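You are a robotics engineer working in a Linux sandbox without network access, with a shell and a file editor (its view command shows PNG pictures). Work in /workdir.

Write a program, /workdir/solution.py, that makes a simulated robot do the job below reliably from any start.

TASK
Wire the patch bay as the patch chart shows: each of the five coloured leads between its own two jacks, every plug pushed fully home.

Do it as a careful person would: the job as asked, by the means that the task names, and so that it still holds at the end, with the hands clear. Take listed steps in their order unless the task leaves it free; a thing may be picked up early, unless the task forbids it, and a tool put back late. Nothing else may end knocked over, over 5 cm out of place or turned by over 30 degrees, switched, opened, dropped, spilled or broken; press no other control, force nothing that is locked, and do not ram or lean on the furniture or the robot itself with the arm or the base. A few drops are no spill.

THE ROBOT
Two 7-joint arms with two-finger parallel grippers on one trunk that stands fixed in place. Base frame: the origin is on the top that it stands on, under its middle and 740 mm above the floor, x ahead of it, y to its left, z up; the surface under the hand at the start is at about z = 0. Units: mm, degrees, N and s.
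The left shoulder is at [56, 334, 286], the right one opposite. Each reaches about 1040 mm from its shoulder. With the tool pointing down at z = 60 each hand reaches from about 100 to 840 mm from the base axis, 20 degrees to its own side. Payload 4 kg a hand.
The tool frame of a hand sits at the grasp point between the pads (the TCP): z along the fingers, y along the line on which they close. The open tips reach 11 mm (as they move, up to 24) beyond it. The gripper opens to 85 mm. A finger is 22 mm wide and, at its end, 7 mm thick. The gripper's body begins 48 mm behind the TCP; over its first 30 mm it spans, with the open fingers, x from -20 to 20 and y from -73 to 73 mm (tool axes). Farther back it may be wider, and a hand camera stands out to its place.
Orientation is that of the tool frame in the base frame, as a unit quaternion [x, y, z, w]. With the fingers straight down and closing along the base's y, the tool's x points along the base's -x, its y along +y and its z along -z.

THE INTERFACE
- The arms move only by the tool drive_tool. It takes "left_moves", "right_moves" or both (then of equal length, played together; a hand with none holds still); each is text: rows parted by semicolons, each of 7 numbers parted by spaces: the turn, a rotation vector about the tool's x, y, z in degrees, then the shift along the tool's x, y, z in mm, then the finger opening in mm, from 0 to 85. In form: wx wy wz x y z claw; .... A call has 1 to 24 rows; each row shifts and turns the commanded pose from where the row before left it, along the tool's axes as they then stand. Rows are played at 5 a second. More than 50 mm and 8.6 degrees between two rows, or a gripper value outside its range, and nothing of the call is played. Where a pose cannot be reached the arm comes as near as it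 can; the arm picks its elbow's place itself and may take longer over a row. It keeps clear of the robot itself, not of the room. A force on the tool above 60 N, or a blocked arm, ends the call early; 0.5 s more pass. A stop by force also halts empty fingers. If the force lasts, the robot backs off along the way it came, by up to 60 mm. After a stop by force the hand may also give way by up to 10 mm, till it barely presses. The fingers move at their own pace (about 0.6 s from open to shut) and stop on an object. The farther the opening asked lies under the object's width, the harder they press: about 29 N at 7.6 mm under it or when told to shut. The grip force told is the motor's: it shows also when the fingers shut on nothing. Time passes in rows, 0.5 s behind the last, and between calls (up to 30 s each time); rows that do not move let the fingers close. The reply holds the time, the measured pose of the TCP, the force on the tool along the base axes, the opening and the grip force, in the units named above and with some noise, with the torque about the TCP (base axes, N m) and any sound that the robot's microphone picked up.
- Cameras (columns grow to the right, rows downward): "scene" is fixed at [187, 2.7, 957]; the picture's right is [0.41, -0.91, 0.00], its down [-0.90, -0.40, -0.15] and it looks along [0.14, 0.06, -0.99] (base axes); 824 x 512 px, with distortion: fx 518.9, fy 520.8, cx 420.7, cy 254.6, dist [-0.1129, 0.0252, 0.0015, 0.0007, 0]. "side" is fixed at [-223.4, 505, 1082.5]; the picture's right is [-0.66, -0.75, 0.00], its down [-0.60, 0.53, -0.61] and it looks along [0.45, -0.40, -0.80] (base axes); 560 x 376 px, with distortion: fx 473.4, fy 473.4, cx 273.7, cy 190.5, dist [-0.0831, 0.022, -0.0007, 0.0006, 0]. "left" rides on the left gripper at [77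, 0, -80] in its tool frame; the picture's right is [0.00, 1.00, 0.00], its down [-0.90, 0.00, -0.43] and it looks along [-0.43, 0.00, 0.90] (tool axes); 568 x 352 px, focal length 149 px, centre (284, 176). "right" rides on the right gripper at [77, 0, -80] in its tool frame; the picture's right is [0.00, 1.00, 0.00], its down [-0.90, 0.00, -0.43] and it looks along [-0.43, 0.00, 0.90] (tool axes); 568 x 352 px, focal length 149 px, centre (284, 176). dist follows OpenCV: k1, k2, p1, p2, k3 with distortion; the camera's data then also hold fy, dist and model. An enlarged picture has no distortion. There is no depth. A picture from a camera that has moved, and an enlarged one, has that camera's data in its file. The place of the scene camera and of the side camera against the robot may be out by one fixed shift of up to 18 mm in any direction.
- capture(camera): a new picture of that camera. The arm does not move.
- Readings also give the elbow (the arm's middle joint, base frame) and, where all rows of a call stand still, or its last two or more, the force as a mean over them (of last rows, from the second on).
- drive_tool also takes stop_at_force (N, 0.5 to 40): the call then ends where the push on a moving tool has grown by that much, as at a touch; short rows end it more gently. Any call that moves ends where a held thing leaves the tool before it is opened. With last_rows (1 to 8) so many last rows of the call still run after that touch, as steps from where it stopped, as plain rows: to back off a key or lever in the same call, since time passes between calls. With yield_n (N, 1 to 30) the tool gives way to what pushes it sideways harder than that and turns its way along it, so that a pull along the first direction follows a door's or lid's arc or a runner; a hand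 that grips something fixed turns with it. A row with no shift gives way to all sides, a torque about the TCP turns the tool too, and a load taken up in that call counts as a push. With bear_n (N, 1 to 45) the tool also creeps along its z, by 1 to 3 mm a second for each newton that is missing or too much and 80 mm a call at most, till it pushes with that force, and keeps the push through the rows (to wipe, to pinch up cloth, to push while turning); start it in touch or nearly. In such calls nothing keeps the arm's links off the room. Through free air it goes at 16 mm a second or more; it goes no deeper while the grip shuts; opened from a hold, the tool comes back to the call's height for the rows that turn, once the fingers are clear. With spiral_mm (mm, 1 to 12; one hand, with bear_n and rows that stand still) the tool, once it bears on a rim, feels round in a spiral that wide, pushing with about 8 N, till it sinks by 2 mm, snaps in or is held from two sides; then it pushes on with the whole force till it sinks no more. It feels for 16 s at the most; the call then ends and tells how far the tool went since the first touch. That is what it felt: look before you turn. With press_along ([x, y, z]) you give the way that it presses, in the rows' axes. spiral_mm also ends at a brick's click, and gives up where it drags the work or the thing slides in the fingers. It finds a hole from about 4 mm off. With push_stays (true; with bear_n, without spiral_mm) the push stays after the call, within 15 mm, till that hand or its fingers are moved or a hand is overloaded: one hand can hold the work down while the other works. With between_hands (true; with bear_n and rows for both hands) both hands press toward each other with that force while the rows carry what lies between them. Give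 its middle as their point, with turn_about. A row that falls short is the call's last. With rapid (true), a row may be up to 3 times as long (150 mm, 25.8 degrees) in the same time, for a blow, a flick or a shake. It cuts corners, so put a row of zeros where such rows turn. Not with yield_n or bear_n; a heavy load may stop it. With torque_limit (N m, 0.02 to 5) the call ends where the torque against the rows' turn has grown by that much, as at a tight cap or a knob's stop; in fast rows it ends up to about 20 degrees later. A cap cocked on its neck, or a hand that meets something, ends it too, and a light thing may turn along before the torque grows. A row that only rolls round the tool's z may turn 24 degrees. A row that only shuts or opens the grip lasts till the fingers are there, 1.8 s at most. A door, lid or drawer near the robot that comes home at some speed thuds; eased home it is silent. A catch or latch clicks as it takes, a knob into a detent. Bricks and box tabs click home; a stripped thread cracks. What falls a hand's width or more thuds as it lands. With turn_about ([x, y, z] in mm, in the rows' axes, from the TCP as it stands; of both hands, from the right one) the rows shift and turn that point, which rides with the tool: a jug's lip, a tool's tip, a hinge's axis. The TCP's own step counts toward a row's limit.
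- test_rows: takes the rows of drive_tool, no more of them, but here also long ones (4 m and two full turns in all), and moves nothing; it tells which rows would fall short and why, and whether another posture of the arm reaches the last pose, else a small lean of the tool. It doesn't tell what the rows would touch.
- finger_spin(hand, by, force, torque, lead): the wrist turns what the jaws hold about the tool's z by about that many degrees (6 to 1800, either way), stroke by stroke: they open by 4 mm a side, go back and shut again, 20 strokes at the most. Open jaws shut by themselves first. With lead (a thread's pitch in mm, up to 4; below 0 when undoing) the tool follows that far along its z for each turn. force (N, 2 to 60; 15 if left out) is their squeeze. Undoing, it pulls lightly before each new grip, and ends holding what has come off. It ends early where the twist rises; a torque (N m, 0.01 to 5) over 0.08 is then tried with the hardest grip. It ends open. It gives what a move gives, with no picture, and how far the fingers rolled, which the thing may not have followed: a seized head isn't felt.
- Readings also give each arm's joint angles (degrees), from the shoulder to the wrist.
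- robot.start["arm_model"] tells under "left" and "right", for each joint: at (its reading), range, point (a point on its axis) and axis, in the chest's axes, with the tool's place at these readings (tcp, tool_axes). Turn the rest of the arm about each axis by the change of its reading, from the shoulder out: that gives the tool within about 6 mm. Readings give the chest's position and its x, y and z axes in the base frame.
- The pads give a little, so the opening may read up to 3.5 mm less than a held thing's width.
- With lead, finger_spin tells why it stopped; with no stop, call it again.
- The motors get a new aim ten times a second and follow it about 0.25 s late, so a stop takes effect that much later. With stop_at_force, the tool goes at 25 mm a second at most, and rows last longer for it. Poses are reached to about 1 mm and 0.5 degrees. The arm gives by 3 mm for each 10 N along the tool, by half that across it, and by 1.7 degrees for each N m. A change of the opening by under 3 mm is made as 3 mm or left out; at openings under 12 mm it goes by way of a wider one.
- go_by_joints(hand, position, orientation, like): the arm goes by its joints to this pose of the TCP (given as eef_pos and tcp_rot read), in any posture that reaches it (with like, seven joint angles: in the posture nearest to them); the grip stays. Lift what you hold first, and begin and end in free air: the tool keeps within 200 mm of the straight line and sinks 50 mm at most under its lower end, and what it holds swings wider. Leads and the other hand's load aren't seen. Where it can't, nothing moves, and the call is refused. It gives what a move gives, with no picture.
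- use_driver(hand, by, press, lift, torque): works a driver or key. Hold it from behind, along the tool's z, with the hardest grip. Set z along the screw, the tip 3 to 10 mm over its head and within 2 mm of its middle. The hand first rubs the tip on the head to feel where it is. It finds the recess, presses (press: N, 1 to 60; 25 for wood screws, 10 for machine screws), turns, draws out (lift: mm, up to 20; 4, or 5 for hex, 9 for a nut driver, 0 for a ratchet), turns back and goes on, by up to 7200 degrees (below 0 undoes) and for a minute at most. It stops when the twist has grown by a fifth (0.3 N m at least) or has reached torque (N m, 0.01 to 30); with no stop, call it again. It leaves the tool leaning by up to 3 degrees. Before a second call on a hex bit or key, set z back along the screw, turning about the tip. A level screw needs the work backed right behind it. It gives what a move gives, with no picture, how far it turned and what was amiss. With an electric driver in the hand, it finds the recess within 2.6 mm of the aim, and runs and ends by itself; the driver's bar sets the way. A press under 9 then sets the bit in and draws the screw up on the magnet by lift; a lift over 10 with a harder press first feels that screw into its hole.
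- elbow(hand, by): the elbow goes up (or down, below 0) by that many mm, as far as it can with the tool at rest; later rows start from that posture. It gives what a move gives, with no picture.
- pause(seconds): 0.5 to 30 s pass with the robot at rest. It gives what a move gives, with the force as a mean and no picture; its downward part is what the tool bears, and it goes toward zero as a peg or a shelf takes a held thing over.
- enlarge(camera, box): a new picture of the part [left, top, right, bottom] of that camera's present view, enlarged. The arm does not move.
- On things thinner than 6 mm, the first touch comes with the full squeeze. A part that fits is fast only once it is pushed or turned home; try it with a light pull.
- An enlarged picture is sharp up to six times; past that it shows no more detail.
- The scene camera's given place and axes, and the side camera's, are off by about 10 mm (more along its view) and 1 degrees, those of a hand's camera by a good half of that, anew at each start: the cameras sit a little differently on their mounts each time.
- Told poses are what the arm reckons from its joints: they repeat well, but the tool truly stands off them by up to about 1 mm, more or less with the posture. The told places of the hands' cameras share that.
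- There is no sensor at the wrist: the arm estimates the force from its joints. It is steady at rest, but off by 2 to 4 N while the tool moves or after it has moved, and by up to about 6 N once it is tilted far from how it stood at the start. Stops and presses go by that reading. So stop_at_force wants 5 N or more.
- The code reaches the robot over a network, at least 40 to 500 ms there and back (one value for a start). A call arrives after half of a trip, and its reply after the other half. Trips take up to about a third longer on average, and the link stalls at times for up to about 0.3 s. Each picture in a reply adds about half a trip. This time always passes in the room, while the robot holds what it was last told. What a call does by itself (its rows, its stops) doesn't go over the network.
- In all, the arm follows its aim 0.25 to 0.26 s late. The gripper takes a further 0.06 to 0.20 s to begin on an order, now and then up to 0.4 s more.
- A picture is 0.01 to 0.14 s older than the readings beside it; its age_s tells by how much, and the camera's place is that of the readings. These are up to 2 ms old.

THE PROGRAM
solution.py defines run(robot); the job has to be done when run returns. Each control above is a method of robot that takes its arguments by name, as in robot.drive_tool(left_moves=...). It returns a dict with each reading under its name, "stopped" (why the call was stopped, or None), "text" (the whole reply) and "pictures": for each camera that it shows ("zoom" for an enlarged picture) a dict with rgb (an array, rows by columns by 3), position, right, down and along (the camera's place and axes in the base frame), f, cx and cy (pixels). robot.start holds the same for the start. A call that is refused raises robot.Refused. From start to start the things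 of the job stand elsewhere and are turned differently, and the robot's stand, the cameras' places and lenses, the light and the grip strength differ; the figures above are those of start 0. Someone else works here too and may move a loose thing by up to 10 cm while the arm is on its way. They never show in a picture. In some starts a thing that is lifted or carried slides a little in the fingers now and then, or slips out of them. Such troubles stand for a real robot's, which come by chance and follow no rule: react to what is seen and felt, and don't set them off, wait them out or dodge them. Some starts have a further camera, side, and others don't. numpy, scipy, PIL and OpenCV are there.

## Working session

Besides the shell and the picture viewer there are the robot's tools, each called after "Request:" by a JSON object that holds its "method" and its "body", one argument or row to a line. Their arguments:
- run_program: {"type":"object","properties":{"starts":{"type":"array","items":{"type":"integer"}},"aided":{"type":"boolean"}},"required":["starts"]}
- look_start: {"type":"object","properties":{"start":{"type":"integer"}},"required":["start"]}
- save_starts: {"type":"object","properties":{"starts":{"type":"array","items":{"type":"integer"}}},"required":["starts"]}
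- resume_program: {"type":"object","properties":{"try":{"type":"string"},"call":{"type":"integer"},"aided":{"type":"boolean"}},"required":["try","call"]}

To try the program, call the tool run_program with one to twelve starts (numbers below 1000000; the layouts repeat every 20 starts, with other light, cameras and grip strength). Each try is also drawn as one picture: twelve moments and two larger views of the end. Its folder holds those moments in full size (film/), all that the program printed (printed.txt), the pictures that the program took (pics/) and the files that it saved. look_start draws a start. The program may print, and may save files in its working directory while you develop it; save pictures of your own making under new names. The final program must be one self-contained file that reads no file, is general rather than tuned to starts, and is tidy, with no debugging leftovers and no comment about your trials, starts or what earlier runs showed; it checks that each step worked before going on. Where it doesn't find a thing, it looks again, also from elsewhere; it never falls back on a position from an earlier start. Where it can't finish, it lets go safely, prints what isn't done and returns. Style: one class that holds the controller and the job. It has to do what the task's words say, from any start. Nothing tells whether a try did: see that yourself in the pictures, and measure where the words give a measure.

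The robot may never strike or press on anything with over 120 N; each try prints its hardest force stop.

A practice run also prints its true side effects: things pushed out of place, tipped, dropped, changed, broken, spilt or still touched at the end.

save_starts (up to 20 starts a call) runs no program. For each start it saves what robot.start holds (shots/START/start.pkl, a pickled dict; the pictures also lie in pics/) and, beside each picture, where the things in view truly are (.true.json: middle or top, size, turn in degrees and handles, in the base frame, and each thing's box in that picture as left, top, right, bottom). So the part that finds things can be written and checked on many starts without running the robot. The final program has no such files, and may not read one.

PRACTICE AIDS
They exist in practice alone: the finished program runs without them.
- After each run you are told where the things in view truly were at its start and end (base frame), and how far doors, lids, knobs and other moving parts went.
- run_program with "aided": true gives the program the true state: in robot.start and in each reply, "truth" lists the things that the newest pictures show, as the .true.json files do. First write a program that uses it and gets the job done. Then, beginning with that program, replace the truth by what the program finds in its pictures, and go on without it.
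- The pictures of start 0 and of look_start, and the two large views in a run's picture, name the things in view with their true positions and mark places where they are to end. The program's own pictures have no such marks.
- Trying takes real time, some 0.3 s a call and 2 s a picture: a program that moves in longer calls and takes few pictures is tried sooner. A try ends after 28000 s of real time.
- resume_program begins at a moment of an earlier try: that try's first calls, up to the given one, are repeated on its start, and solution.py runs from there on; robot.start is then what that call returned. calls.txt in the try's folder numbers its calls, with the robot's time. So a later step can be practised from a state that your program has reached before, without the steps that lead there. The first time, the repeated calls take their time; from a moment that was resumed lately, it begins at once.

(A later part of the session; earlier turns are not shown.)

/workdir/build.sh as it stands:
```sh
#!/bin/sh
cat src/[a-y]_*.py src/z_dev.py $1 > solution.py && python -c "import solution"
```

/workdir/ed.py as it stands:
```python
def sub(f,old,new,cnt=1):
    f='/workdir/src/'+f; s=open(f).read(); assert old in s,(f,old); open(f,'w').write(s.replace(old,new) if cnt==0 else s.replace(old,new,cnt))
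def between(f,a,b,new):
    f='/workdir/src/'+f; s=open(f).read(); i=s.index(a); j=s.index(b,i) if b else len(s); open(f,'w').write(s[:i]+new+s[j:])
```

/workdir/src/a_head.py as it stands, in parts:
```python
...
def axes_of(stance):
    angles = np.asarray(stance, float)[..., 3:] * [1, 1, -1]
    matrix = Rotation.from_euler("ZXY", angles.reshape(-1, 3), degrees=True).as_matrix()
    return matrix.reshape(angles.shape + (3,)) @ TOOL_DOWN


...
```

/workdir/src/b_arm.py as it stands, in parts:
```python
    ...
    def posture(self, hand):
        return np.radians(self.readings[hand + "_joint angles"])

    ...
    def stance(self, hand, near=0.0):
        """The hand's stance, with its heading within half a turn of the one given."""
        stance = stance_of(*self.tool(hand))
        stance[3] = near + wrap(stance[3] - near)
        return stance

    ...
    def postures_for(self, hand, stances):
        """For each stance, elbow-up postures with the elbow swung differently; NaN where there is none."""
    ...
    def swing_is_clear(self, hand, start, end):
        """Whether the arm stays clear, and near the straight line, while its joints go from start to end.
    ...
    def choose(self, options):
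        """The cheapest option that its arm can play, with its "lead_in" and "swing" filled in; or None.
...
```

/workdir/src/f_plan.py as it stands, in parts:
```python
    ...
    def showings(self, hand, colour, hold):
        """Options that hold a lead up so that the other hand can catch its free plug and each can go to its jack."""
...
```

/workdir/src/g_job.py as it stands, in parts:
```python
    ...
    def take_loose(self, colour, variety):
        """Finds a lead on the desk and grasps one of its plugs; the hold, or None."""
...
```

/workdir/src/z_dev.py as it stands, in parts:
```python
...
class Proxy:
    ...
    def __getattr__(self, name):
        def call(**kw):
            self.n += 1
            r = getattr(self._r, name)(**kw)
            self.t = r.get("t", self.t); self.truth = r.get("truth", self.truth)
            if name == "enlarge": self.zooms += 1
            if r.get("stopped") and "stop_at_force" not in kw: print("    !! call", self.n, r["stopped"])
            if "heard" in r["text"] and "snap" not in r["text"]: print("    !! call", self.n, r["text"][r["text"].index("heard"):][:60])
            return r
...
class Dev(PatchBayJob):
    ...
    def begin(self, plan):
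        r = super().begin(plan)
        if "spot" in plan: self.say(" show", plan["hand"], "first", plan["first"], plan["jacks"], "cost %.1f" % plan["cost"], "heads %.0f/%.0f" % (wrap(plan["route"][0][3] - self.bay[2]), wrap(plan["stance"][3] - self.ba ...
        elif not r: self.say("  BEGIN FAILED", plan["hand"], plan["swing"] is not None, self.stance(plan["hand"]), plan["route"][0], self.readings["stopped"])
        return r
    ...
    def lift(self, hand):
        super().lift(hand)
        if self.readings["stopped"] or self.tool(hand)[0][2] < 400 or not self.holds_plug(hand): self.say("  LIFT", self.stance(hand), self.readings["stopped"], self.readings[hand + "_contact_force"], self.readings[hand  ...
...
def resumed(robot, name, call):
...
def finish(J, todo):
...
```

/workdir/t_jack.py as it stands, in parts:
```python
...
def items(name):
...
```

```bash
cd /workdir; cat runs/019_start24/printed.txt | cut -c1-230 | head -90
```

```text
[14 t45 r61] calib left True res 0.29 [0.7, -2.06, 0.16, -0.06, -0.15, 0.4] [247.3  47.6 -99.2]
[21 t64 r86]   BEGIN FAILED right True [ 238.6   38.7  260.1 -142.6   -0.1  -30.4] [177.   62.3 263.   -7.6   0.    0. ] None
[30 t89 r120] calib right True res 0.11 [-0.95, 0.11, -11.15, 0.34, 0.79, -0.02] [246.7  50.  -98.2]
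[37 t101 r144] survey right [223. -38.]  b[255,78,9,-78,7] y[226,34,9,-78,5] y[187,26,9,-78,5]
[42 t115 r164] survey right [-224.  -39.]  g[0,180,7,33,0] g[22,147,7,33,0] b[258,74,9,-79,7] w[-230,64,7,-67,1] w[-193,79,7,-67,1] r[-287,-102,8,-56,3] r[-254,-80,7,-56,0] y[229,30,9,-78,5] y[190,23,9,-78,5]
[47 t125 r183] survey right [ 38. 129.]  g[-3,179,7,33,-1] g[19,146,8,33,-2] b[255,76,9,-78,7] w[-233,62,7,-66,1] w[-196,77,7,-67,1] r[-288,-105,8,-55,3] r[-255,-83,7,-55,0] y[185,26,9,-80,-6] y[226,32,9,-78,5]
[52 t140 r208] survey right [   0. -149.]  g[-2,178,9,38,-5] g[20,145,9,37,-5] b[257,77,9,-78,7] w[-231,63,7,-67,1] w[-195,79,7,-67,1] r[-287,-103,8,-55,3] r[-254,-81,7,-55,0] y[187,27,9,-80,-6] y[228,33,9,-78,5]
[52 t140 r208] WIRE green
[53 t153 r219]  pick right cost 0.3 angle 45.0 roll 0.0 head 38 
[65 t191 r286]  show right first right {'right': 3, 'left': 8} cost 0.3 heads 30/168 z 165 slant -45  
[72 t206 r317]   hang  off [4.  6.4 0.8] tilt 5 fit 0.77 edges 1.55 [0.78, 1.55, 1.55, 1.55, 1.55] true tilt 7 err [-2.2  0.1 -1.2]
[77 t216 r334]   HOLD NONE [ 2.4  1.1  2.7 11.  -0.4] 0.89 tilt 11.1 true 6 dcentre [ 1.   0.8 -0.9]
[79 t218 r339]   HOLD NONE [ 2.2  0.7  3.2  5.7 -0.2] 0.98 tilt 5.7 true 6 dcentre [0.3 0.5 0.6]
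[79 t218 r339]   LINE UP FAILED 3 [247.4  50.  -98.3] 0.55 [ 2.2  0.7  3.2  5.7 -0.2] 0.98 tilt 5.7 true 6 dcentre [0.3 0.5 0.6] 13.5
[79 t218 r339]   HAND OVER
[84 t234 r363]  show left first left {'left': 3, 'right': 8} cost 0.2 heads 165/28 z 165 slant -45  
[92 t250 r388]   hang NONE off [-20.6   1.6  25.8] tilt 22 fit 0.75 edges 1.09 [0.74, 0.94, 0.95, 1.08, 1.09] true tilt 32 err [-9.4 -3.2 -3.5]
[93 t253 r390]   CATCH FAILED [(85, 40, 400, ''), (87, 40, 314, ''), (89, 40, 249, ''), (91, 40, 250, ''), (93, 40, 313, '')]
[95 t260 r400]  show left first left {'left': 3, 'right': 8} cost 0.1 heads 165/28 z 245 slant -45  
[102 t274 r419]   hang  off [-14.7   3.2  26.4] tilt 32 fit 0.96 edges 1.22 [0.59, 0.7, 0.78, 1.17, 1.22] true tilt 32 err [-1.3 -0.7 -1.1]
[107 t285 r433]   hang NONE off [-1.4  2.9 -0.2] tilt 12 fit 0.53 edges 0.75 [0.55, 0.59, 0.66, 0.72, 0.75] true tilt 32 err [-3.1 -0.9 -2.6]
[108 t287 r435]   CATCH FAILED [(99, 40, 330, ''), (101, 40, 329, ''), (104, 40, 373, ''), (106, 40, 332, ''), (108, 40, 413, '')]
[110 t294 r445]  show left first left {'left': 8, 'right': 3} cost 0.2 heads 150/28 z 165 slant -45  
[117 t308 r470]   hang  off [-13.9   7.   25.3] tilt 26 fit 0.90 edges 1.23 [0.66, 0.91, 1.1, 1.21, 1.23] true tilt 32 err [-1.  -0.8 -1.7]
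[122 t320 r484]   hang  off [ 0.6 -0.5  1.2] tilt 31 fit 1.13 edges 1.55 [0.65, 0.69, 0.78, 1.54, 1.55] true tilt 32 err [ 0.2 -0.7  0.1]
[127 t332 r498]   hang  off [-0.3 -0.2 -0.1] tilt 31 fit 1.13 edges 1.59 [0.67, 0.71, 1.37, 1.59, 1.59] true tilt 32 err [-0.1 -0.8 -0. ]
[132 t342 r511]   hang  off [-0.6  0.6 -0.8] tilt 32 fit 1.13 edges 1.54 [0.7, 0.78, 1.54, 1.54, 1.54] true tilt 32 err [-0.6 -0.2 -0.8]
[133 t345 r514]   CATCH FAILED [(124, 40, 305, ''), (126, 40, 267, ''), (129, 40, 305, ''), (131, 40, 267, ''), (133, 40, 356, '')]
[135 t353 r525]  show left first left {'left': 3, 'right': 8} cost 0.3 heads 165/1 z 245 slant -45  
[142 t366 r554]   hang  off [-15.8   2.6  25.5] tilt 32 fit 1.07 edges 1.37 [0.59, 0.75, 0.88, 0.89, 1.37] true tilt 32 err [-2.  -0.3 -1. ]
[147 t378 r568]   hang  off [ 1.8 -0.6  0.8] tilt 32 fit 1.12 edges 1.53 [0.5, 0.58, 0.95, 1.53, 1.53] true tilt 32 err [-0.3 -0.9 -0.2]
[152 t388 r581]   hang  off [-0.9  0.4 -0.7] tilt 32 fit 1.14 edges 1.56 [0.6, 0.66, 0.94, 1.56, 1.56] true tilt 32 err [-1.1 -0.5 -0.9]
[157 t398 r593]   hang  off [-0.2  0.1 -0.1] tilt 32 fit 1.14 edges 1.57 [0.64, 0.65, 0.75, 1.21, 1.57] true tilt 32 err [-1.1 -0.4 -0.9]
[158 t401 r597]   CATCH FAILED [(149, 40, 371, ''), (151, 40, 328, ''), (154, 40, 369, ''), (156, 40, 328, ''), (158, 40, 410, '')]
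[160 t407 r604]  show left first left {'left': 3, 'right': 8} cost 0.3 heads 165/56 z 165 slant -45  
[167 t422 r628]   hang  off [-13.9   6.2  26. ] tilt 31 fit 0.99 edges 1.26 [0.67, 0.7, 0.83, 1.26, 1.26] true tilt 32 err [-1.2 -0.4 -0.6]
[172 t432 r642]   hang  off [-0.  -0.3 -0. ] tilt 32 fit 1.14 edges 1.45 [0.56, 1.15, 1.45, 1.45, 1.45] true tilt 32 err [-0.9 -0.6 -0.6]
[182 t451 r676]   push [-0.2 13.1  0. ] 3 [-0.3  0.   0.3 -1.3  1. ] 1.52 tilt 1.6 true 2 dcentre [-1.3  0.1  1.5]
[192 t472 r715]   push [ 0.1 11.1  0. ] 8 [ 0.2 -0.  -0.1 -1.  -0.4] 1.21 tilt 1.0 true 2 dcentre [0.5 0.  0.9]
[194 t476 r722] WIRE blue
[202 t484 r738] survey right [254.  77.]  b[255,78,7,-78,1] b[294,85,7,-78,0] w[-233,63,7,-67,1] w[-197,79,7,-67,1] r[-289,-103,8,-55,3] r[-256,-81,7,-55,0] y[226,33,9,-79,-6] y[187,25,8,-79,-2]
[202 t484 r739]  pick right cost 1.1 angle 55.0 roll 0.0 head -78 swing
[214 t532 r811]  show right first left {'left': 7, 'right': 2} cost 4.1 heads 28/165 z 183 slant -10 swing 
[221 t546 r833]   hang  off [13.1 26.1  6.4] tilt 4 fit 0.69 edges 1.73 [1.06, 1.26, 1.72, 1.72, 1.73] true tilt 4 err [-2.3  0.5 -1.6]
[226 t557 r851]   hang  off [-0.2  0.1  0.9] tilt 3 fit 0.80 edges 1.82 [1.07, 1.33, 1.82, 1.82, 1.82] true tilt 4 err [-2.3  0.6 -0.7]
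[241 t581 r912]   ENTER MISSED 7 [247.2  48.2 -99.2] [71.0, -1.06, 0.17] [ 0.7  0.4 -0.5  4.7  1. ] 1.25 tilt 4.8 true 1 dcentre [0.6 0.2 0.4]
[259 t604 r970]   ENTER [ 5.5 -0. ] 7 [247.1  48.6 -99.2] [74.0, -1.13, 0.14] [ 0.7  0.3 -0.8  4.1  1.1] 1.28 tilt 4.2 true 1 dcentre [ 0.2  0.6 -0.1]
[261 t607 r977]   PUSH FAILED [20.6  1.1  1. ] 7 [ 0.7  0.3 -0.8  4.1  1.1] 1.28 tilt 4.2 true 1 dcentre [ 0.2  0.6 -0.1]
[269 t619 r1008]   push [ 0.  13.2  0. ] 7 [ 0.3 -0.3 -0.2 -0.1  1. ] 1.29 tilt 1.3 true 0 dcentre [-1.6 -0.   1.7]
[282 t641 r1051]   push [-0.  10.1  0. ] 2 [-0.3  0.6  2.2  4.1 -0.3] 1.29 tilt 0.8 true 2 dcentre [-0.4  0.7  2.2]
[284 t646 r1057] WIRE red
[285 t652 r1065]  pick left cost 0.9 angle 45.0 roll 0.0 head -55 swing
[296 t689 r1140]  show left first left {'left': 0, 'right': 10} cost 1.4 heads 165/28 z 165 slant -45 swing FAILED
[297 t689 r1144]  show left first left {'left': 0, 'right': 10} cost 1.4 heads 165/28 z 245 slant -45 swing FAILED
[298 t689 r1149]  show left first left {'left': 0, 'right': 10} cost 1.7 heads 165/56 z 165 slant -45 swing FAILED
[299 t689 r1154]  show left first left {'left': 0, 'right': 10} cost 1.8 heads 165/1 z 245 slant -45 swing FAILED
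[300 t689 r1158]  show left first left {'left': 0, 'right': 10} cost 1.8 heads 165/56 z 245 slant -45 swing FAILED
[301 t689 r1163]  show left first left {'left': 0, 'right': 10} cost 2.2 heads 165/-27 z 245 slant -45 swing FAILED
[305 t712 r1186]   LAID DOWN [ 18.7 144.1 205.4]
[305 t712 r1186] WIRE red
[310 t717 r1194] survey left [223. -37.]  w[-236,56,7,-66,1] w[-200,72,7,-66,1] y[226,34,8,-78,5] y[187,26,8,-78,5]
[315 t725 r1207] survey left [-227.  -43.]  w[-196,74,7,-67,1] w[-233,58,8,-67,3] r[-1,121,7,-21,-1] r[-69,108,8,-98,-5] y[226,34,8,-78,5] y[187,26,8,-78,5]
[315 t725 r1208]  pick left cost 0.6 angle 55.0 roll 0.0 head -21 
[326 t760 r1284]  show left first right {'right': 10, 'left': 0} cost 2.4 heads 169/30 z 183 slant -45 swing FAILED
[327 t760 r1291]  show left first right {'right': 10, 'left': 0} cost 3.2 heads 169/30 z 251 slant -45 swing FAILED
[328 t760 r1296]  show left first left {'left': 0, 'right': 10} cost 3.4 heads 165/2 z 205 slant -45 swing FAILED
[329 t760 r1303]  show left first left {'left': 0, 'right': 10} cost 4.0 heads 165/29 z 205 slant -45 swing FAILED
[330 t760 r1308]  show left first left {'left': 0, 'right': 10} cost 4.3 heads 165/57 z 205 slant -45 swing FAILED
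[331 t760 r1314]  show left first right {'right': 10, 'left': 0} cost 4.9 heads 169/60 z 183 slant -45 swing FAILED
[334 t785 r1335]   LAID DOWN [ 17.7 145.2 205.7]
[334 t785 r1335] WIRE red
[339 t791 r1347] survey left [223. -40.]  w[-196,74,7,-67,1] w[-232,58,8,-67,3] r[-10,121,8,-121,4] r[15,148,12,-32,-11] y[188,27,7,-78,1] y[227,34,8,-78,2]
[339 t791 r1348]  pick left cost 2.4 angle 55.0 roll -12.0 head -29 
[350 t825 r1416]  show left first right {'right': 0, 'left': 10} cost 6.1 heads 170/60 z 183 slant -45 swing FAILED
[351 t825 r1422]  show left first right {'right': 10, 'left': 0} cost 5.9 heads 170/60 z 251 slant -45 swing FAILED
[352 t825 r1426]  show left first left {'left': 0, 'right': 10} cost 6.6 heads 165/30 z 165 slant -45 swing FAILED
[353 t825 r1431]  show left first left {'left': 0, 'right': 10} cost 6.7 heads 165/30 z 245 slant -45 swing FAILED
[354 t825 r1436]  show left first left {'left': 0, 'right': 10} cost 7.0 heads 165/57 z 165 slant -45 swing FAILED
[355 t825 r1441]  show left first left {'left': 0, 'right': 10} cost 7.1 heads 165/57 z 245 slant -45 swing FAILED
[358 t847 r1459]   LAID DOWN [ 15.9 144.1 206.6]
[358 t847 r1459] WIRE white
[358 t847 r1460]  pick left cost 2.1 angle 66.0 roll 0.0 head -67 swing
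[370 t882 r1531]  show left first right {'right': 11, 'left': 1} cost 2.9 heads 142/30 z 211 slant -45 swing FAILED
[371 t882 r1539]  show left first left {'left': 1, 'right': 11} cost 3.1 heads 165/2 z 245 slant -45 swing FAILED
[372 t882 r1545]  show left first left {'left': 1, 'right': 11} cost 3.1 heads 165/30 z 205 slant -45 swing FAILED
[373 t882 r1550]  show left first left {'left': 1, 'right': 11} cost 3.3 heads 165/57 z 205 slant -45 swing FAILED
[374 t882 r1555]  show left first left {'left': 1, 'right': 11} cost 4.8 heads 165/2 z 205 slant -45 swing FAILED
[375 t882 r1559]  show left first right {'right': 11, 'left': 1} cost 5.6 heads 142/30 z 251 slant -45 swing FAILED
[379 t906 r1578]   LAID DOWN [-233.9   53.8  206.8]
[379 t906 r1578] WIRE white
```

```bash
cd /workdir; cat runs/019_start21/printed.txt | cut -c1-230 | head -75; grep -n -i "refus" runs/019_start24/calls.txt | head
```

```text
[14 t44 r63] calib left True res 0.46 [-3.93, 0.94, 10.03, 0.17, 0.48, 0.37] [ 375.7  253.8 -129.9]
[34 t101 r133] calib right True res 0.25 [0.56, 0.63, 0.02, -0.55, -0.23, 0.35] [ 374.3  253.1 -130.2]
[43 t120 r168] survey right [224. -39.]  b[296,-92,7,-76,0] b[257,-100,8,-76,-2] y[205,-50,7,-84,0] y[166,-53,8,-85,-2]
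[49 t140 r199] survey right [-225.  -40.]  b[298,-92,7,-76,0] b[259,-100,8,-76,-2] w[-213,18,8,-121,-2] w[-178,-2,10,-121,-9] r[-270,-95,7,-131,0] r[-240,-121,7,-132,-1] y[207,-50,7,-84,0] y[167,-54,8,-85,-2]
[54 t156 r223] survey right [ 39. 129.]  g[102,200,8,-9,2] g[96,161,8,-9,2] b[297,-94,7,-76,0] b[258,-102,8,-76,-2] w[-213,17,8,-121,-2] w[-179,-3,10,-121,-9] r[-271,-95,7,-131,0] r[-241,-121,7,-132,-1] y[163,-51,16,-77,-17] y[206
[54 t156 r223] WIRE green
[56 t170 r237]  pick left cost 0.9 angle 45.0 roll 0.0 head -9 swing
[68 t208 r303]  show left first left {'left': 8, 'right': 3} cost 1.9 heads -120/60 z 245 slant -45 swing FAILED
[69 t208 r307]  show left first left {'left': 3, 'right': 8} cost 1.2 heads -165/33 z 165 slant -45 swing FAILED
[70 t208 r313]  show left first left {'left': 3, 'right': 8} cost 1.2 heads -165/33 z 245 slant -45 swing FAILED
[71 t208 r318]  show left first left {'left': 8, 'right': 3} cost 2.0 heads -120/33 z 205 slant -45 swing FAILED
[72 t208 r325]  show left first left {'left': 8, 'right': 3} cost 1.3 heads -150/5 z 245 slant -45 swing FAILED
[73 t208 r331]  show left first left {'left': 8, 'right': 3} cost 1.3 heads -165/5 z 165 slant -45 swing FAILED
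[76 t234 r346]   LAID DOWN [ 98.3 160.2 205.7]
[76 t234 r346] WIRE green
[81 t240 r360] survey left [224. -40.]  g[113,207,7,4,0] g[81,136,8,41,-5] b[258,-102,7,-77,-1] b[297,-94,7,-77,0] w[-212,19,8,-122,-2] w[-177,-1,10,-122,-9] r[-270,-93,7,-131,0] r[-240,-119,7,-132,-1] y[206,-51,10,-85,-8] y[167,-
[81 t240 r361]  pick left cost 0.6 angle 55.0 roll -6.0 head 42 
[92 t279 r412]  show left first left {'left': 8, 'right': 3} cost 1.1 heads -150/61 z 165 slant -45 swing FAILED
[94 t301 r447]  show left first left {'left': 8, 'right': 3} cost 1.4 heads -150/-22 z 165 slant -45 swing 
[102 t321 r472]   hang  off [-23.3 -58.3   9.2] tilt 3 fit 1.06 edges 1.83 [1.81, 1.83, 1.83, 1.83, 1.83] true tilt 3 err [ 0.7  0.  -0.8]
[107 t332 r487]   hang  off [1.1 0.  0.3] tilt 3 fit 1.13 edges 1.89 [0.73, 1.06, 1.89, 1.89, 1.89] true tilt 3 err [ 1.8  0.1 -0.5]
[117 t352 r524]   push [-0.1 13.5  0. ] 8 [ 0.3  0.2  0.5 -0.5  0.7] 1.55 tilt 1.3 true 1 dcentre [-0.2  0.2 -0.1]
[122 t364 r542]   HOLD  [-0.6 -0.4  0.5 -0.6  0. ] 1.02 tilt 0.4 true 0 dcentre [ 1.1  0.7 -0.6]
[129 t375 r564]   PUSH FAILED [ 9.2 30.9  0. ] 3 [-0.6 -0.4  0.5 -0.6  0. ] 1.02 tilt 0.4 true 0 dcentre [ 1.1  0.7 -0.6]
[132 t378 r574]   HOLD  [-1.   0.   0.1  0.  -0.2] 1.03 tilt 0.3 true 0 dcentre [ 1.1  0.4 -0.2]
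[138 t389 r593]   push [ 0.1 13.4  0. ] 3 [-1.   0.   0.1  0.  -0.2] 1.03 tilt 0.3 true 0 dcentre [ 1.1  0.4 -0.2]
[141 t395 r600] WIRE blue
    !! call 143 stopped in row 1 (right hand): the arm was blocked (upper arm on something outside); the commanded pose is now the measured one
[143 t406 r612]   BEGIN FAILED right True [ 249.5 -152.   400.7 -115.9    1.4    0.6] [ 247.8 -149.9  400.  -115.1    0.     0. ] stopped in row 1 (right hand): the arm was blocked (upper arm on something outside); the commanded p
[143 t406 r612]   PARK FAILED right [ 249.5 -152.   400.7 -115.9    1.4    0.6] [-43.9, 22.2, -117.4, 94.7, 21.0, 96.4, 170.8]
[143 t406 r612]  pick left cost 3.0 angle 45.0 roll 0.0 head -77 swing
[157 t460 r685]  show left first left {'left': 7, 'right': 2} cost 1.6 heads -150/33 z 245 slant -45 swing 
    !! call 159 stopped (right hand): the arm was blocked; the commanded pose is now the measured one
    !! call 160 stopped in row 21 (right hand): the arm was blocked; the commanded pose is now the measured one
[160 t474 r703]   BEGIN FAILED right True [399.8   9.1 393.3 -67.1   2.  -40.8] [406.   16.6 393.2 -77.5   0.  -45. ] stopped in row 21 (right hand): the arm was blocked; the commanded pose is now the measured one
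[160 t474 r703]   CATCH FAILED [(155, 14, 480, ''), (157, 14, 538, ''), (158, 41, 400, ''), (158, 41, 400, ''), (160, 41, 393, 'stop')]
    !! call 161 stopped (right hand): the force on the tool passed its limit at 60 N (the readings are from after the stop); the commanded pose is now the measured one
[163 t482 r714]  show left first left {'left': 7, 'right': 2} cost 0.6 heads -135/60 z 245 slant -45  
[170 t496 r739]   hang  off [  7.4 -13.6  11.2] tilt 3 fit 0.81 edges 1.53 [0.82, 0.85, 1.52, 1.53, 1.53] true tilt 3 err [ 0.4 -1.4 -0.8]
[180 t517 r776]   push [ 0.1 13.   0. ] 7 [1.3 0.4 0.3 7.6 0.2] 1.40 tilt 7.6 true 8 dcentre [ 0.   0.1 -0.1]
[193 t541 r846]   push [-0.2  9.2  0. ] 2 [ 0.3  1.1 -0.2  0.4  0.3] 1.31 tilt 0.4 true 1 dcentre [0.4 1.4 1.3]
[195 t545 r853] WIRE red
[198 t556 r865]  pick left cost 0.1 angle 45.0 roll 0.0 head -131 
[208 t588 r930]  show left first left {'left': 0, 'right': 10} cost 1.1 heads -150/-22 z 165 slant -45 swing FAILED
[209 t594 r939]  show left first left {'left': 0, 'right': 10} cost 2.8 heads -135/33 z 165 slant -10  
[217 t614 r981]   hang  off [14.9 31.2  9.7] tilt 19 fit 1.04 edges 1.54 [0.78, 0.8, 1.03, 1.54, 1.54] true tilt 27 err [ 1.4 -2.6  0.3]
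[222 t625 r999]   hang  off [-3.7  1.2 -1.9] tilt 26 fit 1.16 edges 1.83 [0.7, 0.84, 0.97, 1.83, 1.83] true tilt 27 err [ 0.  -1.2 -1.1]
[232 t645 r1054]   push [ 0.1 11.5  0. ] 0 [-0.2  0.3  0.2 -0.5  1.2] 1.42 tilt 1.3 true 1 dcentre [-1.   0.2 -1.1]
[242 t665 r1108]   push [-0.8  9.4  0. ] 10 [-0.3  0.1 -0.4  0.7  0.2] 1.30 tilt 0.7 true 0 dcentre [0.6 1.1 0.6]
[244 t670 r1116] WIRE white
[246 t679 r1127]  pick left cost 0.7 angle 55.0 roll 0.0 head -122 
[257 t717 r1219]  show left first left {'left': 1, 'right': 11} cost 3.7 heads -180/5 z 165 slant -45 swing 
[265 t735 r1250]   hang  off [ 13.3 -12.5  10.7] tilt 3 fit 0.98 edges 2.07 [0.57, 0.65, 2.07, 2.07, 2.07] true tilt 3 err [ 1.2 -0.6 -1.3]
[280 t761 r1342]   ENTER MISSED 1 [ 375.8  254.2 -130. ] [14.0, -0.36, 0.24] [ 0.3 -0.  -0.3  1.2  0.6] 1.47 tilt 1.4 true 3 dcentre [-0.5 -0.1 -0.8]
[299 t789 r1460]   ENTER MISSED 1 [ 376.  254. -130.] [15.0, -0.32, 0.14] [ 0.3 -0.2 -0.4 -1.4 -0.8] 1.45 tilt 1.6 true 2 dcentre [ 0.  -0.1 -1.4]
[307 t802 r1513]   PUSH FAILED [10.5 42.9  0. ] 1 [-0.1 -0.1 -0.  -2.5 -0.1] 1.42 tilt 2.4 true 2 dcentre [-0.4  0.5 -0.4]
[308 t805 r1524]   HAND OVER
[314 t818 r1552]  show right first right {'right': 11, 'left': 1} cost 4.6 heads 0/-160 z 245 slant -45 swing FAILED
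[315 t818 r1556]  show right first right {'right': 11, 'left': 1} cost 4.6 heads 0/-160 z 165 slant -45 swing FAILED
[316 t818 r1560]  show right first right {'right': 11, 'left': 1} cost 4.7 heads 0/-133 z 245 slant -45 swing FAILED
[318 t830 r1582]  show right first right {'right': 11, 'left': 1} cost 4.7 heads -30/145 z 165 slant -45 swing 
[325 t847 r1609]   hang NONE off [  7.9 -79.   10. ] tilt 13 fit 0.32 edges 0.74 [0.61, 0.61, 0.63, 0.65, 0.74] true tilt 39 err [ 16.1 -80.8 -22.8]
[326 t851 r1615]   CATCH FAILED [(319, 40, 400, ''), (320, 40, 314, ''), (322, 40, 249, ''), (324, 40, 250, ''), (326, 40, 312, '')]
[330 t862 r1637]  show right first right {'right': 11, 'left': 1} cost 4.7 heads 0/-133 z 165 slant -45 swing 
[338 t880 r1668]   hang  off [-71.1 -71.9   8.8] tilt 8 fit 0.23 edges 1.16 [0.61, 0.68, 0.88, 1.05, 1.16] true tilt 33 err [  8.1 -24.  -26.1]
[343 t893 r1687]   hang NONE off [ -3.7 -30.6  -3.3] tilt 14 fit 0.36 edges 0.95 [0.58, 0.66, 0.75, 0.79, 0.95] true tilt 33 err [  7.7 -52.7 -29.2]
[344 t896 r1691]   CATCH FAILED [(335, 40, 249, ''), (337, 40, 249, ''), (340, 40, 246, ''), (342, 40, 247, ''), (344, 40, 301, '')]
[349 t911 r1731]   LAID DOWN [297.7 -96.3 204.3]
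[349 t911 r1731] WIRE white
[354 t918 r1747] survey right [222. -38.]  w[285,-81,8,-113,-5] w[95,-82,42,-91,-60] y[206,-50,9,-85,-5] y[166,-54,8,-85,-4]
[354 t918 r1748]  pick right cost 0.6 angle 55.0 roll 6.0 head -114 
[365 t969 r1863]  show right first right {'right': 11, 'left': 1} cost 5.4 heads 0/173 z 245 slant -45 swing 
[373 t985 r1900]   hang NONE off [-18.3  65.7  57.7] tilt 23 fit 0.36 edges 0.76 [0.66, 0.68, 0.71, 0.73, 0.76] true tilt 34 err [-16.   15.8  38.5]
[374 t988 r1904]   CATCH FAILED [(366, 40, 400, ''), (368, 40, 393, ''), (370, 40, 329, ''), (372, 40, 330, ''), (374, 40, 394, '')]
[376 t994 r1915]  show right first right {'right': 11, 'left': 1} cost 5.3 heads 0/173 z 165 slant -45  
```

```bash
cd /workdir; grep -n "go_by" runs/019_start24/calls.txt | cut -c1-330 | head -30; sed -n 140,163p runs/019_start21/calls.txt | cut -c1-300; ls runs/019_start21 runs/019_start21/film | head -40
```

```text
22:22 75.6 s go_by_joints
85:85 239.3 s go_by_joints
195:195 480.9 s go_by_joints
202:202 495.0 s go_by_joints
212:212 531.6 s go_by_joints
285:285 660.2 s go_by_joints
341:341 853.4 s go_by_joints
394:394 1015.6 s go_by_joints
140 419.6 s enlarge
141 421.0 s drive_tool
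142 421.3 s enlarge
143 424.3 s drive_tool
144 425.9 s drive_tool
145 427.2 s drive_tool
146 446.3 s drive_tool
147 449.3 s go_by_joints
148 450.3 s drive_tool
149 459.2 s go_by_joints
150 460.2 s drive_tool
151 462.2 s drive_tool
152 469.2 s go_by_joints
153 474.2 s drive_tool
154 476.4 s go_by_joints
155 479.0 s drive_tool
156 482.1 s drive_tool
157 483.5 s drive_tool
158 486.2 s drive_tool
159 493.0 s pause
160 494.4 s drive_tool
161 494.7 s enlarge
162 496.1 s drive_tool
163 496.4 s enlarge
runs/019_start21:
calls.txt
film
film.png
log.pkl
pics
printed.txt
solution.py

runs/019_start21/film:
00_0s.png
01_49s.png
02_83s.png
03_153s.png
04_234s.png
05_357s.png
06_449s.png
07_622s.png
08_856s.png
09_1124s.png
10_1248s.png
11_1393s.png
```

View /workdir/runs/019_start21/film.png

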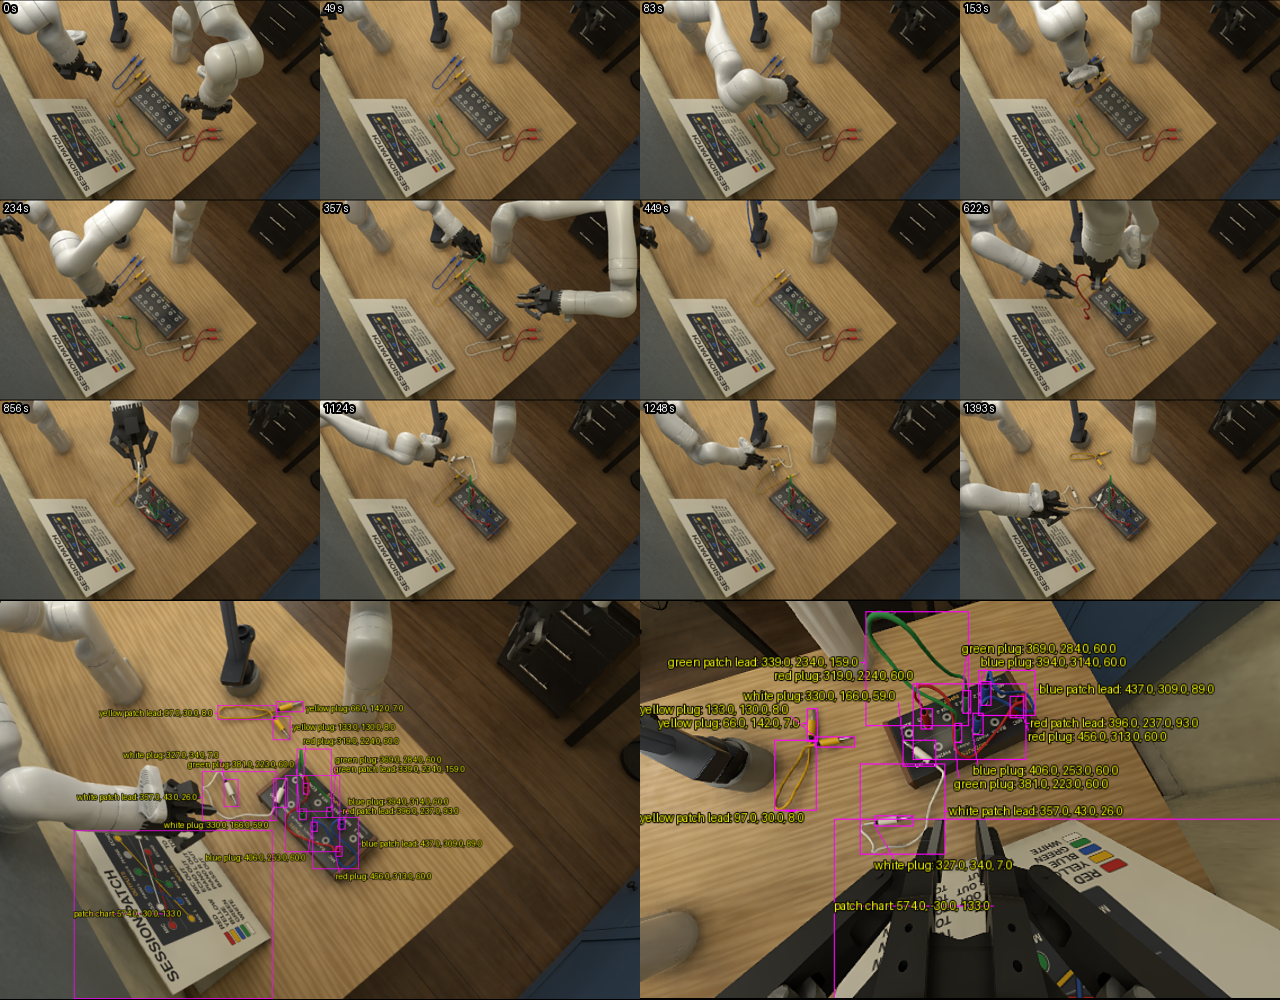

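```bash
cd /workdir; python - <<'E'
from ed import *
sub('z_dev.py','''            self.n += 1
            r = getattr(self._r, name)(**kw)
''','''            try: r = getattr(self._r, name)(**kw)
            except self.Refused as e:
                print("    !! refused after call", self.n, name, str(e)[:400], {k: np.round(v, 2).tolist() for k, v in kw.items() if k in ("position", "like")}); raise
            self.n += 1
''')
E
cat > x2.py <<'E'


def run(robot):
    J = resumed(robot, "019_start21", 54)
    def todo():
        J.colour = "green"
        hold = J.take_loose("green", 0); J.loose["green"] = []; J.lift(J.active)
        hand = J.active; print(J.stance(hand), J.readings[hand + "_joint angles"])
        for k in range(4):
            sh = J.choose(J.showings(hand, "green", hold))
            print(sh["lead_in"], None if sh["swing"] is None else np.degrees(sh["swing"]))
            if J.begin(sh): break
            J.setbacks.append(sh["stance"])
    finish(J, todo)
E
./build.sh x2.py
```

```text
(no output)
```

Request:
{"method": "resume_program", "body": {
  "try": "019_start21",
  "call": 54,
  "aided": true
}}

```text
start 21: the program ran to its end; ended at 212 s after 17 calls; force stops 0; side effects: pb green lead a is still touched; picture: runs/020_start21/film.png
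truly, at the start (base frame, mm): red patch lead middle [521.0, 441.0, 3.0]; red plug middle [476.0, 532.0, 7.0], turned -172.0 degrees; red plug middle [437.0, 526.0, 7.0], turned -172.0 degrees; yellow patch lead middle [305.0, 82.0, 3.0]; yellow plug middle [218.0, 167.0, 7.0], turned -125.0 degrees; yellow plug middle [195.0, 135.0, 7.0], turned -125.0 degrees; blue patch lead middle [218.0, 52.0, 3.0]; blue plug middle [122.0, 127.0, 7.0], turned -118.0 degrees; blue plug middle [103.0, 91.0, 7.0], turned -118.0 degrees; green patch lead middle [533.0, 133.0, 3.0]; green plug middle [428.0, 69.0, 7.0], turned -49.0 degrees; green plug middle [455.0, 39.0, 7.0], turned -49.0 degrees; white patch lead middle [544.0, 294.0, 3.0]; white plug middle [524.0, 414.0, 7.0], turned -161.0 degrees; white plug middle [486.0, 401.0, 7.0], turned -159.0 degrees; patch chart middle [574.0, -30.0, 133.0], turned -134.0 degrees
truly, at the end (base frame, mm): red patch lead middle [521.0, 441.0, 3.0]; red plug middle [476.0, 532.0, 7.0], turned -172.0 degrees; red plug middle [437.0, 526.0, 7.0], turned -172.0 degrees; yellow patch lead middle [305.0, 82.0, 3.0]; yellow plug middle [218.0, 167.0, 7.0], turned -125.0 degrees; yellow plug middle [195.0, 135.0, 7.0], turned -125.0 degrees; blue patch lead middle [218.0, 52.0, 3.0]; blue plug middle [122.0, 127.0, 7.0], turned -118.0 degrees; blue plug middle [103.0, 91.0, 7.0], turned -118.0 degrees; green patch lead middle [501.0, 131.0, 385.0]; green plug middle [463.0, 97.0, 455.0], turned -50.0 degrees; green plug middle [512.0, 117.0, 188.0], turned 90.0 degrees; white patch lead middle [544.0, 294.0, 3.0]; white plug middle [524.0, 414.0, 7.0], turned -161.0 degrees; white plug middle [486.0, 401.0, 7.0], turned -159.0 degrees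; patch chart middle [574.0, -30.0, 133.0], turned -134.0 degrees
[56 t164 r9]  pick left cost 0.9 angle 45.0 roll 0.0 head -9 swing
[ 449.2   85.6  480.2 -138.5   -0.1  -44.8] [35.7, 23.3, -40.0, 67.1, 58.0, 109.9, 76.0]
[array([432., 207., 538.,  80.,   0., -45.])] [125.3 -24.8 110.4  64.1 -22.5 103.5 -98.5]
    !! refused after call 67 go_by_joints it found no way there; nothing moved {'position': [431.99, 207.0, 538.0], 'like': [125.29, -24.77, 110.4, 64.05, -22.48, 103.48, -98.48]}
[67 t203 r86]  show left first left {'left': 8, 'right': 3} cost 1.2 heads -150/60 z 245 slant -45 swing FAILED
[array([388.7, 133.5, 458. ,  65. ,   0. , -45. ])] [133.  -25.3 110.   79.8 -21.3  93.8 -87.6]
    !! refused after call 67 go_by_joints it found no way there; nothing moved {'position': [388.71, 133.47, 458.0], 'like': [132.98, -25.31, 110.01, 79.77, -21.27, 93.78, -87.56]}
[67 t203 r92]  show left first left {'left': 3, 'right': 8} cost 1.2 heads -165/33 z 165 slant -45 swing FAILED
[array([388.7, 133.5, 538. ,  65. ,   0. , -45. ])] [ 136.5  -27.4  104.    63.9  -18.9  103.9 -100.1]
    !! refused after call 67 go_by_joints it found no way there; nothing moved {'position': [388.71, 133.47, 538.0], 'like': [136.46, -27.38, 103.98, 63.91, -18.88, 103.91, -100.14]}
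[67 t203 r97]  show left first left {'left': 3, 'right': 8} cost 1.2 heads -165/33 z 245 slant -45 swing FAILED
[array([391.1, 185.2, 458. ,  50. ,   0. , -45. ])] [137.4 -37.6 102.1  69.5  -8.4 106.7 -86.2]
    !! refused after call 67 go_by_joints it found no way there; nothing moved {'position': [391.12, 185.23, 458.0], 'like': [137.43, -37.62, 102.06, 69.46, -8.42, 106.71, -86.21]}
[67 t203 r103]  show left first left {'left': 8, 'right': 3} cost 1.4 heads -180/33 z 165 slant -45 swing FAILED
[67 t203 r103] END seated 0 places 0
```

```bash
cd /workdir; cat > x2.py <<'E'


def run(robot):
    J = resumed(robot, "019_start21", 54)
    rng = np.random.default_rng(1); out = []
    def todo():
        hand = J.active = "left"; J.openings[hand] = 0.0; J.parked.discard(hand)
        for k in range(40):
            for _ in range(200):
                st = np.r_[rng.uniform(300, 480), rng.uniform(80, 330), rng.uniform(450, 540), rng.uniform(-180, 180), 0, rng.choice([-45, -45, -10])]
                ps = J.postures_for(hand, st[None])[0]; q = ps[rng.integers(5)]
                if np.isfinite(q).all() and J.swing_is_clear(hand, J.posture(hand), q) and np.abs(q - J.posture(hand)).max() > 1.2: break
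            q0 = J.posture(hand); t = J.robot.t
            try:
                J.readings = robot_call(J, hand, st, q); ok = True
            except robot.Refused as e:
                ok = False
            out.append((q0, q, ok, J.posture(hand), J.robot.t - t))
            print(k, ok, np.degrees(q0).round(), np.degrees(q).round(), np.degrees(J.posture(hand) - q).round() if ok else "", "%.1f" % (J.robot.t - t), J.readings["left_opening"], J.readings["stopped"])
        pickle.dump(out, open("swings.pkl", "wb"))
    def robot_call(J, hand, st, q):
        r = robot.go_by_joints(hand=hand, position=st[:3].tolist(), like=np.degrees(q).tolist(), orientation=Rotation.from_matrix(axes_of(st)).as_quat().tolist())
        J.robot.t = r["t"]; J.text = r["text"]; return r
    finish(J, todo); print(J.text[:600])
E
./build.sh x2.py
```

```text
(no output)
```

Request:
{"method": "resume_program", "body": {
  "try": "020_start21",
  "call": 67
}}

```text
start 21: the program ran to its end; ended at 315 s after 40 calls; force stops 0; side effects: pb green lead a is still touched; picture: runs/021_start21/film.png
truly, at the start (base frame, mm): red patch lead middle [521.0, 441.0, 3.0]; red plug middle [476.0, 532.0, 7.0], turned -172.0 degrees; red plug middle [437.0, 526.0, 7.0], turned -172.0 degrees; yellow patch lead middle [305.0, 82.0, 3.0]; yellow plug middle [218.0, 167.0, 7.0], turned -125.0 degrees; yellow plug middle [195.0, 135.0, 7.0], turned -125.0 degrees; blue patch lead middle [218.0, 52.0, 3.0]; blue plug middle [122.0, 127.0, 7.0], turned -118.0 degrees; blue plug middle [103.0, 91.0, 7.0], turned -118.0 degrees; green patch lead middle [533.0, 133.0, 3.0]; green plug middle [428.0, 69.0, 7.0], turned -49.0 degrees; green plug middle [455.0, 39.0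, 7.0], turned -49.0 degrees; white patch lead middle [544.0, 294.0, 3.0]; white plug middle [524.0, 414.0, 7.0], turned -161.0 degrees; white plug middle [486.0, 401.0, 7.0], turned -159.0 degrees; patch chart middle [574.0, -30.0, 133.0], turned -134.0 degrees
truly, at the end (base frame, mm): red patch lead middle [521.0, 441.0, 3.0]; red plug middle [476.0, 532.0, 7.0], turned -172.0 degrees; red plug middle [437.0, 526.0, 7.0], turned -172.0 degrees; yellow patch lead middle [305.0, 82.0, 3.0]; yellow plug middle [218.0, 167.0, 7.0], turned -125.0 degrees; yellow plug middle [195.0, 135.0, 7.0], turned -125.0 degrees; blue patch lead middle [218.0, 52.0, 3.0]; blue plug middle [122.0, 127.0, 7.0], turned -118.0 degrees; blue plug middle [103.0, 91.0, 7.0], turned -118.0 degrees; green patch lead middle [276.0, 192.0, 324.0]; green plug middle [335.0, 172.0, 420.0], turned 65.0 degrees; green plug middle [287.0, 206.0, 125.0], turned -143.0 degrees; white patch lead middle [544.0, 294.0, 3.0]; white plug middle [524.0, 414.0, 7.0], turned -161.0 degrees; white plug middle [486.0, 401.0, 7.0], turned -159.0 degrees; patch bay middle [375.0, 254.0, 27.0], turned -130.0 degrees
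  32.  58. 124.] [111.  -3.  53.  98.  47.  90.  82.] [-8.  1. -7. -0. -1. -1.  1.] 7.1 14.0 None
25 False [104.  -3.  46.  98.  47.  89.  82.] [  92.    9.   78.   69.  -18.  103. -127.]  0.0 14.0 None
26 True [104.  -3.  46.  98.  47.  89.  82.] [-18.   9. -38.  71.   3. 111. -12.] [ 0. -0.  1.  0. -0. -0.  0.] 7.7 14.0 None
27 True [-18.   8. -37.  71.   3. 111. -12.] [ 17.  15.  34.  58. -19. 112. -73.] [-1.  0. -1. -0.  0.  0. -0.] 4.2 14.0 None
28 True [ 16.  15.  33.  58. -19. 113. -73.] [ -40.   -0.  -46.   65.  -10.  110. -119.] [13. -0. 13.  0. -0. -0.  0.] 4.4 14.0 None
29 True [ -26.   -1.  -33.   66.  -10.  110. -119.] [  53.  -33.   34.  110.    8.   54. -167.] [-5.  2. -1. -0. -5. -0.  5.] 5.3 14.0 None
30 False [  48.  -31.   34.  110.    3.   53. -162.] [ 64. -30.   7. 101.  44.  87. 120.]  0.0 14.0 None
31 False [  48.  -31.   34.  110.    3.   53. -162.] [116. -15.  63.  82.  20.  96. 145.]  0.0 14.0 None
32 False [  48.  -31.   34.  110.    3.   53. -162.] [121. -16.  73.  69.  28. 113. 103.]  0.0 14.0 None
33 False [  48.  -31.   34.  110.    3.   53. -162.] [ 63.  15.  44.  52.  -9. 107. 165.]  0.0 14.0 None
34 False [  48.  -31.   34.  110.    3.   53. -162.] [ 97. -27.  35.  95.  55.  84. 122.]  0.0 14.0 None
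35 False [  48.  -31.   34.  110.    3.   53. -162.] [-63.  -9. -67.  73.   2. 109.  99.]  0.0 14.0 None
36 True [  48.  -31.   34.  110.    3.   53. -162.] [ -49.   19.  -86.   62.   19.  105. -166.] [ 1. -3.  6.  0. -4. -1.  4.] 9.2 14.0 None
37 False [ -49.   17.  -80.   62.   15.  104. -163.] [  8.  20. -31.  59.  20. 105.  82.]  0.0 14.0 None
38 True [ -49.   17.  -80.   62.   15.  104. -163.] [-15.  36. -46.  51. -20. 109. -85.] [ 1. -0.  2. -0. -1.  0.  1.] 5.6 14.0 None
39 True [-15.  36. -44.  51. -21. 110. -84.] [ 28.   8.  -0.  72.  -1. 110.  -7.] [-3.  0. -4. -0.  1.  0. -1.] 5.0 14.0 None
[54 t315 r238] END seated 0 places 0
t: 315.3
left_eef_pos: [334.7, 171.9, 451.1]
left_tcp_rot: [0.978, -0.191, -0.087, -0.018]
left_contact_force: [1.0, 0.1, -2.0]
left_ft_torque: [-0.05, 0.02, 0.17]
left_opening: 14.0
left_finger_force: 31.6
left_joint angles: [25.4, 8.5, -4.1, 71.6, -0.6, 110.0, -7.5]
left_elbow: [117.9, 307.8, 702.1]
right_eef_pos: [315.5, -265.2, 399.7]
right_tcp_rot: [0.965, 0.263, -0.001, -0.001]
right_contact_force: [0.8, 0.6, -1.6]
right_ft_torque: [-0.23, 0.15, -0.03]
right_opening: 85.0
right_finger_force: 0.2
right_joint angles: [65.0, -11.1, 40.6, 96.8, 7.1, 91.8, 5.8]
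right_elbow: [33.8, -403.1, 700
```

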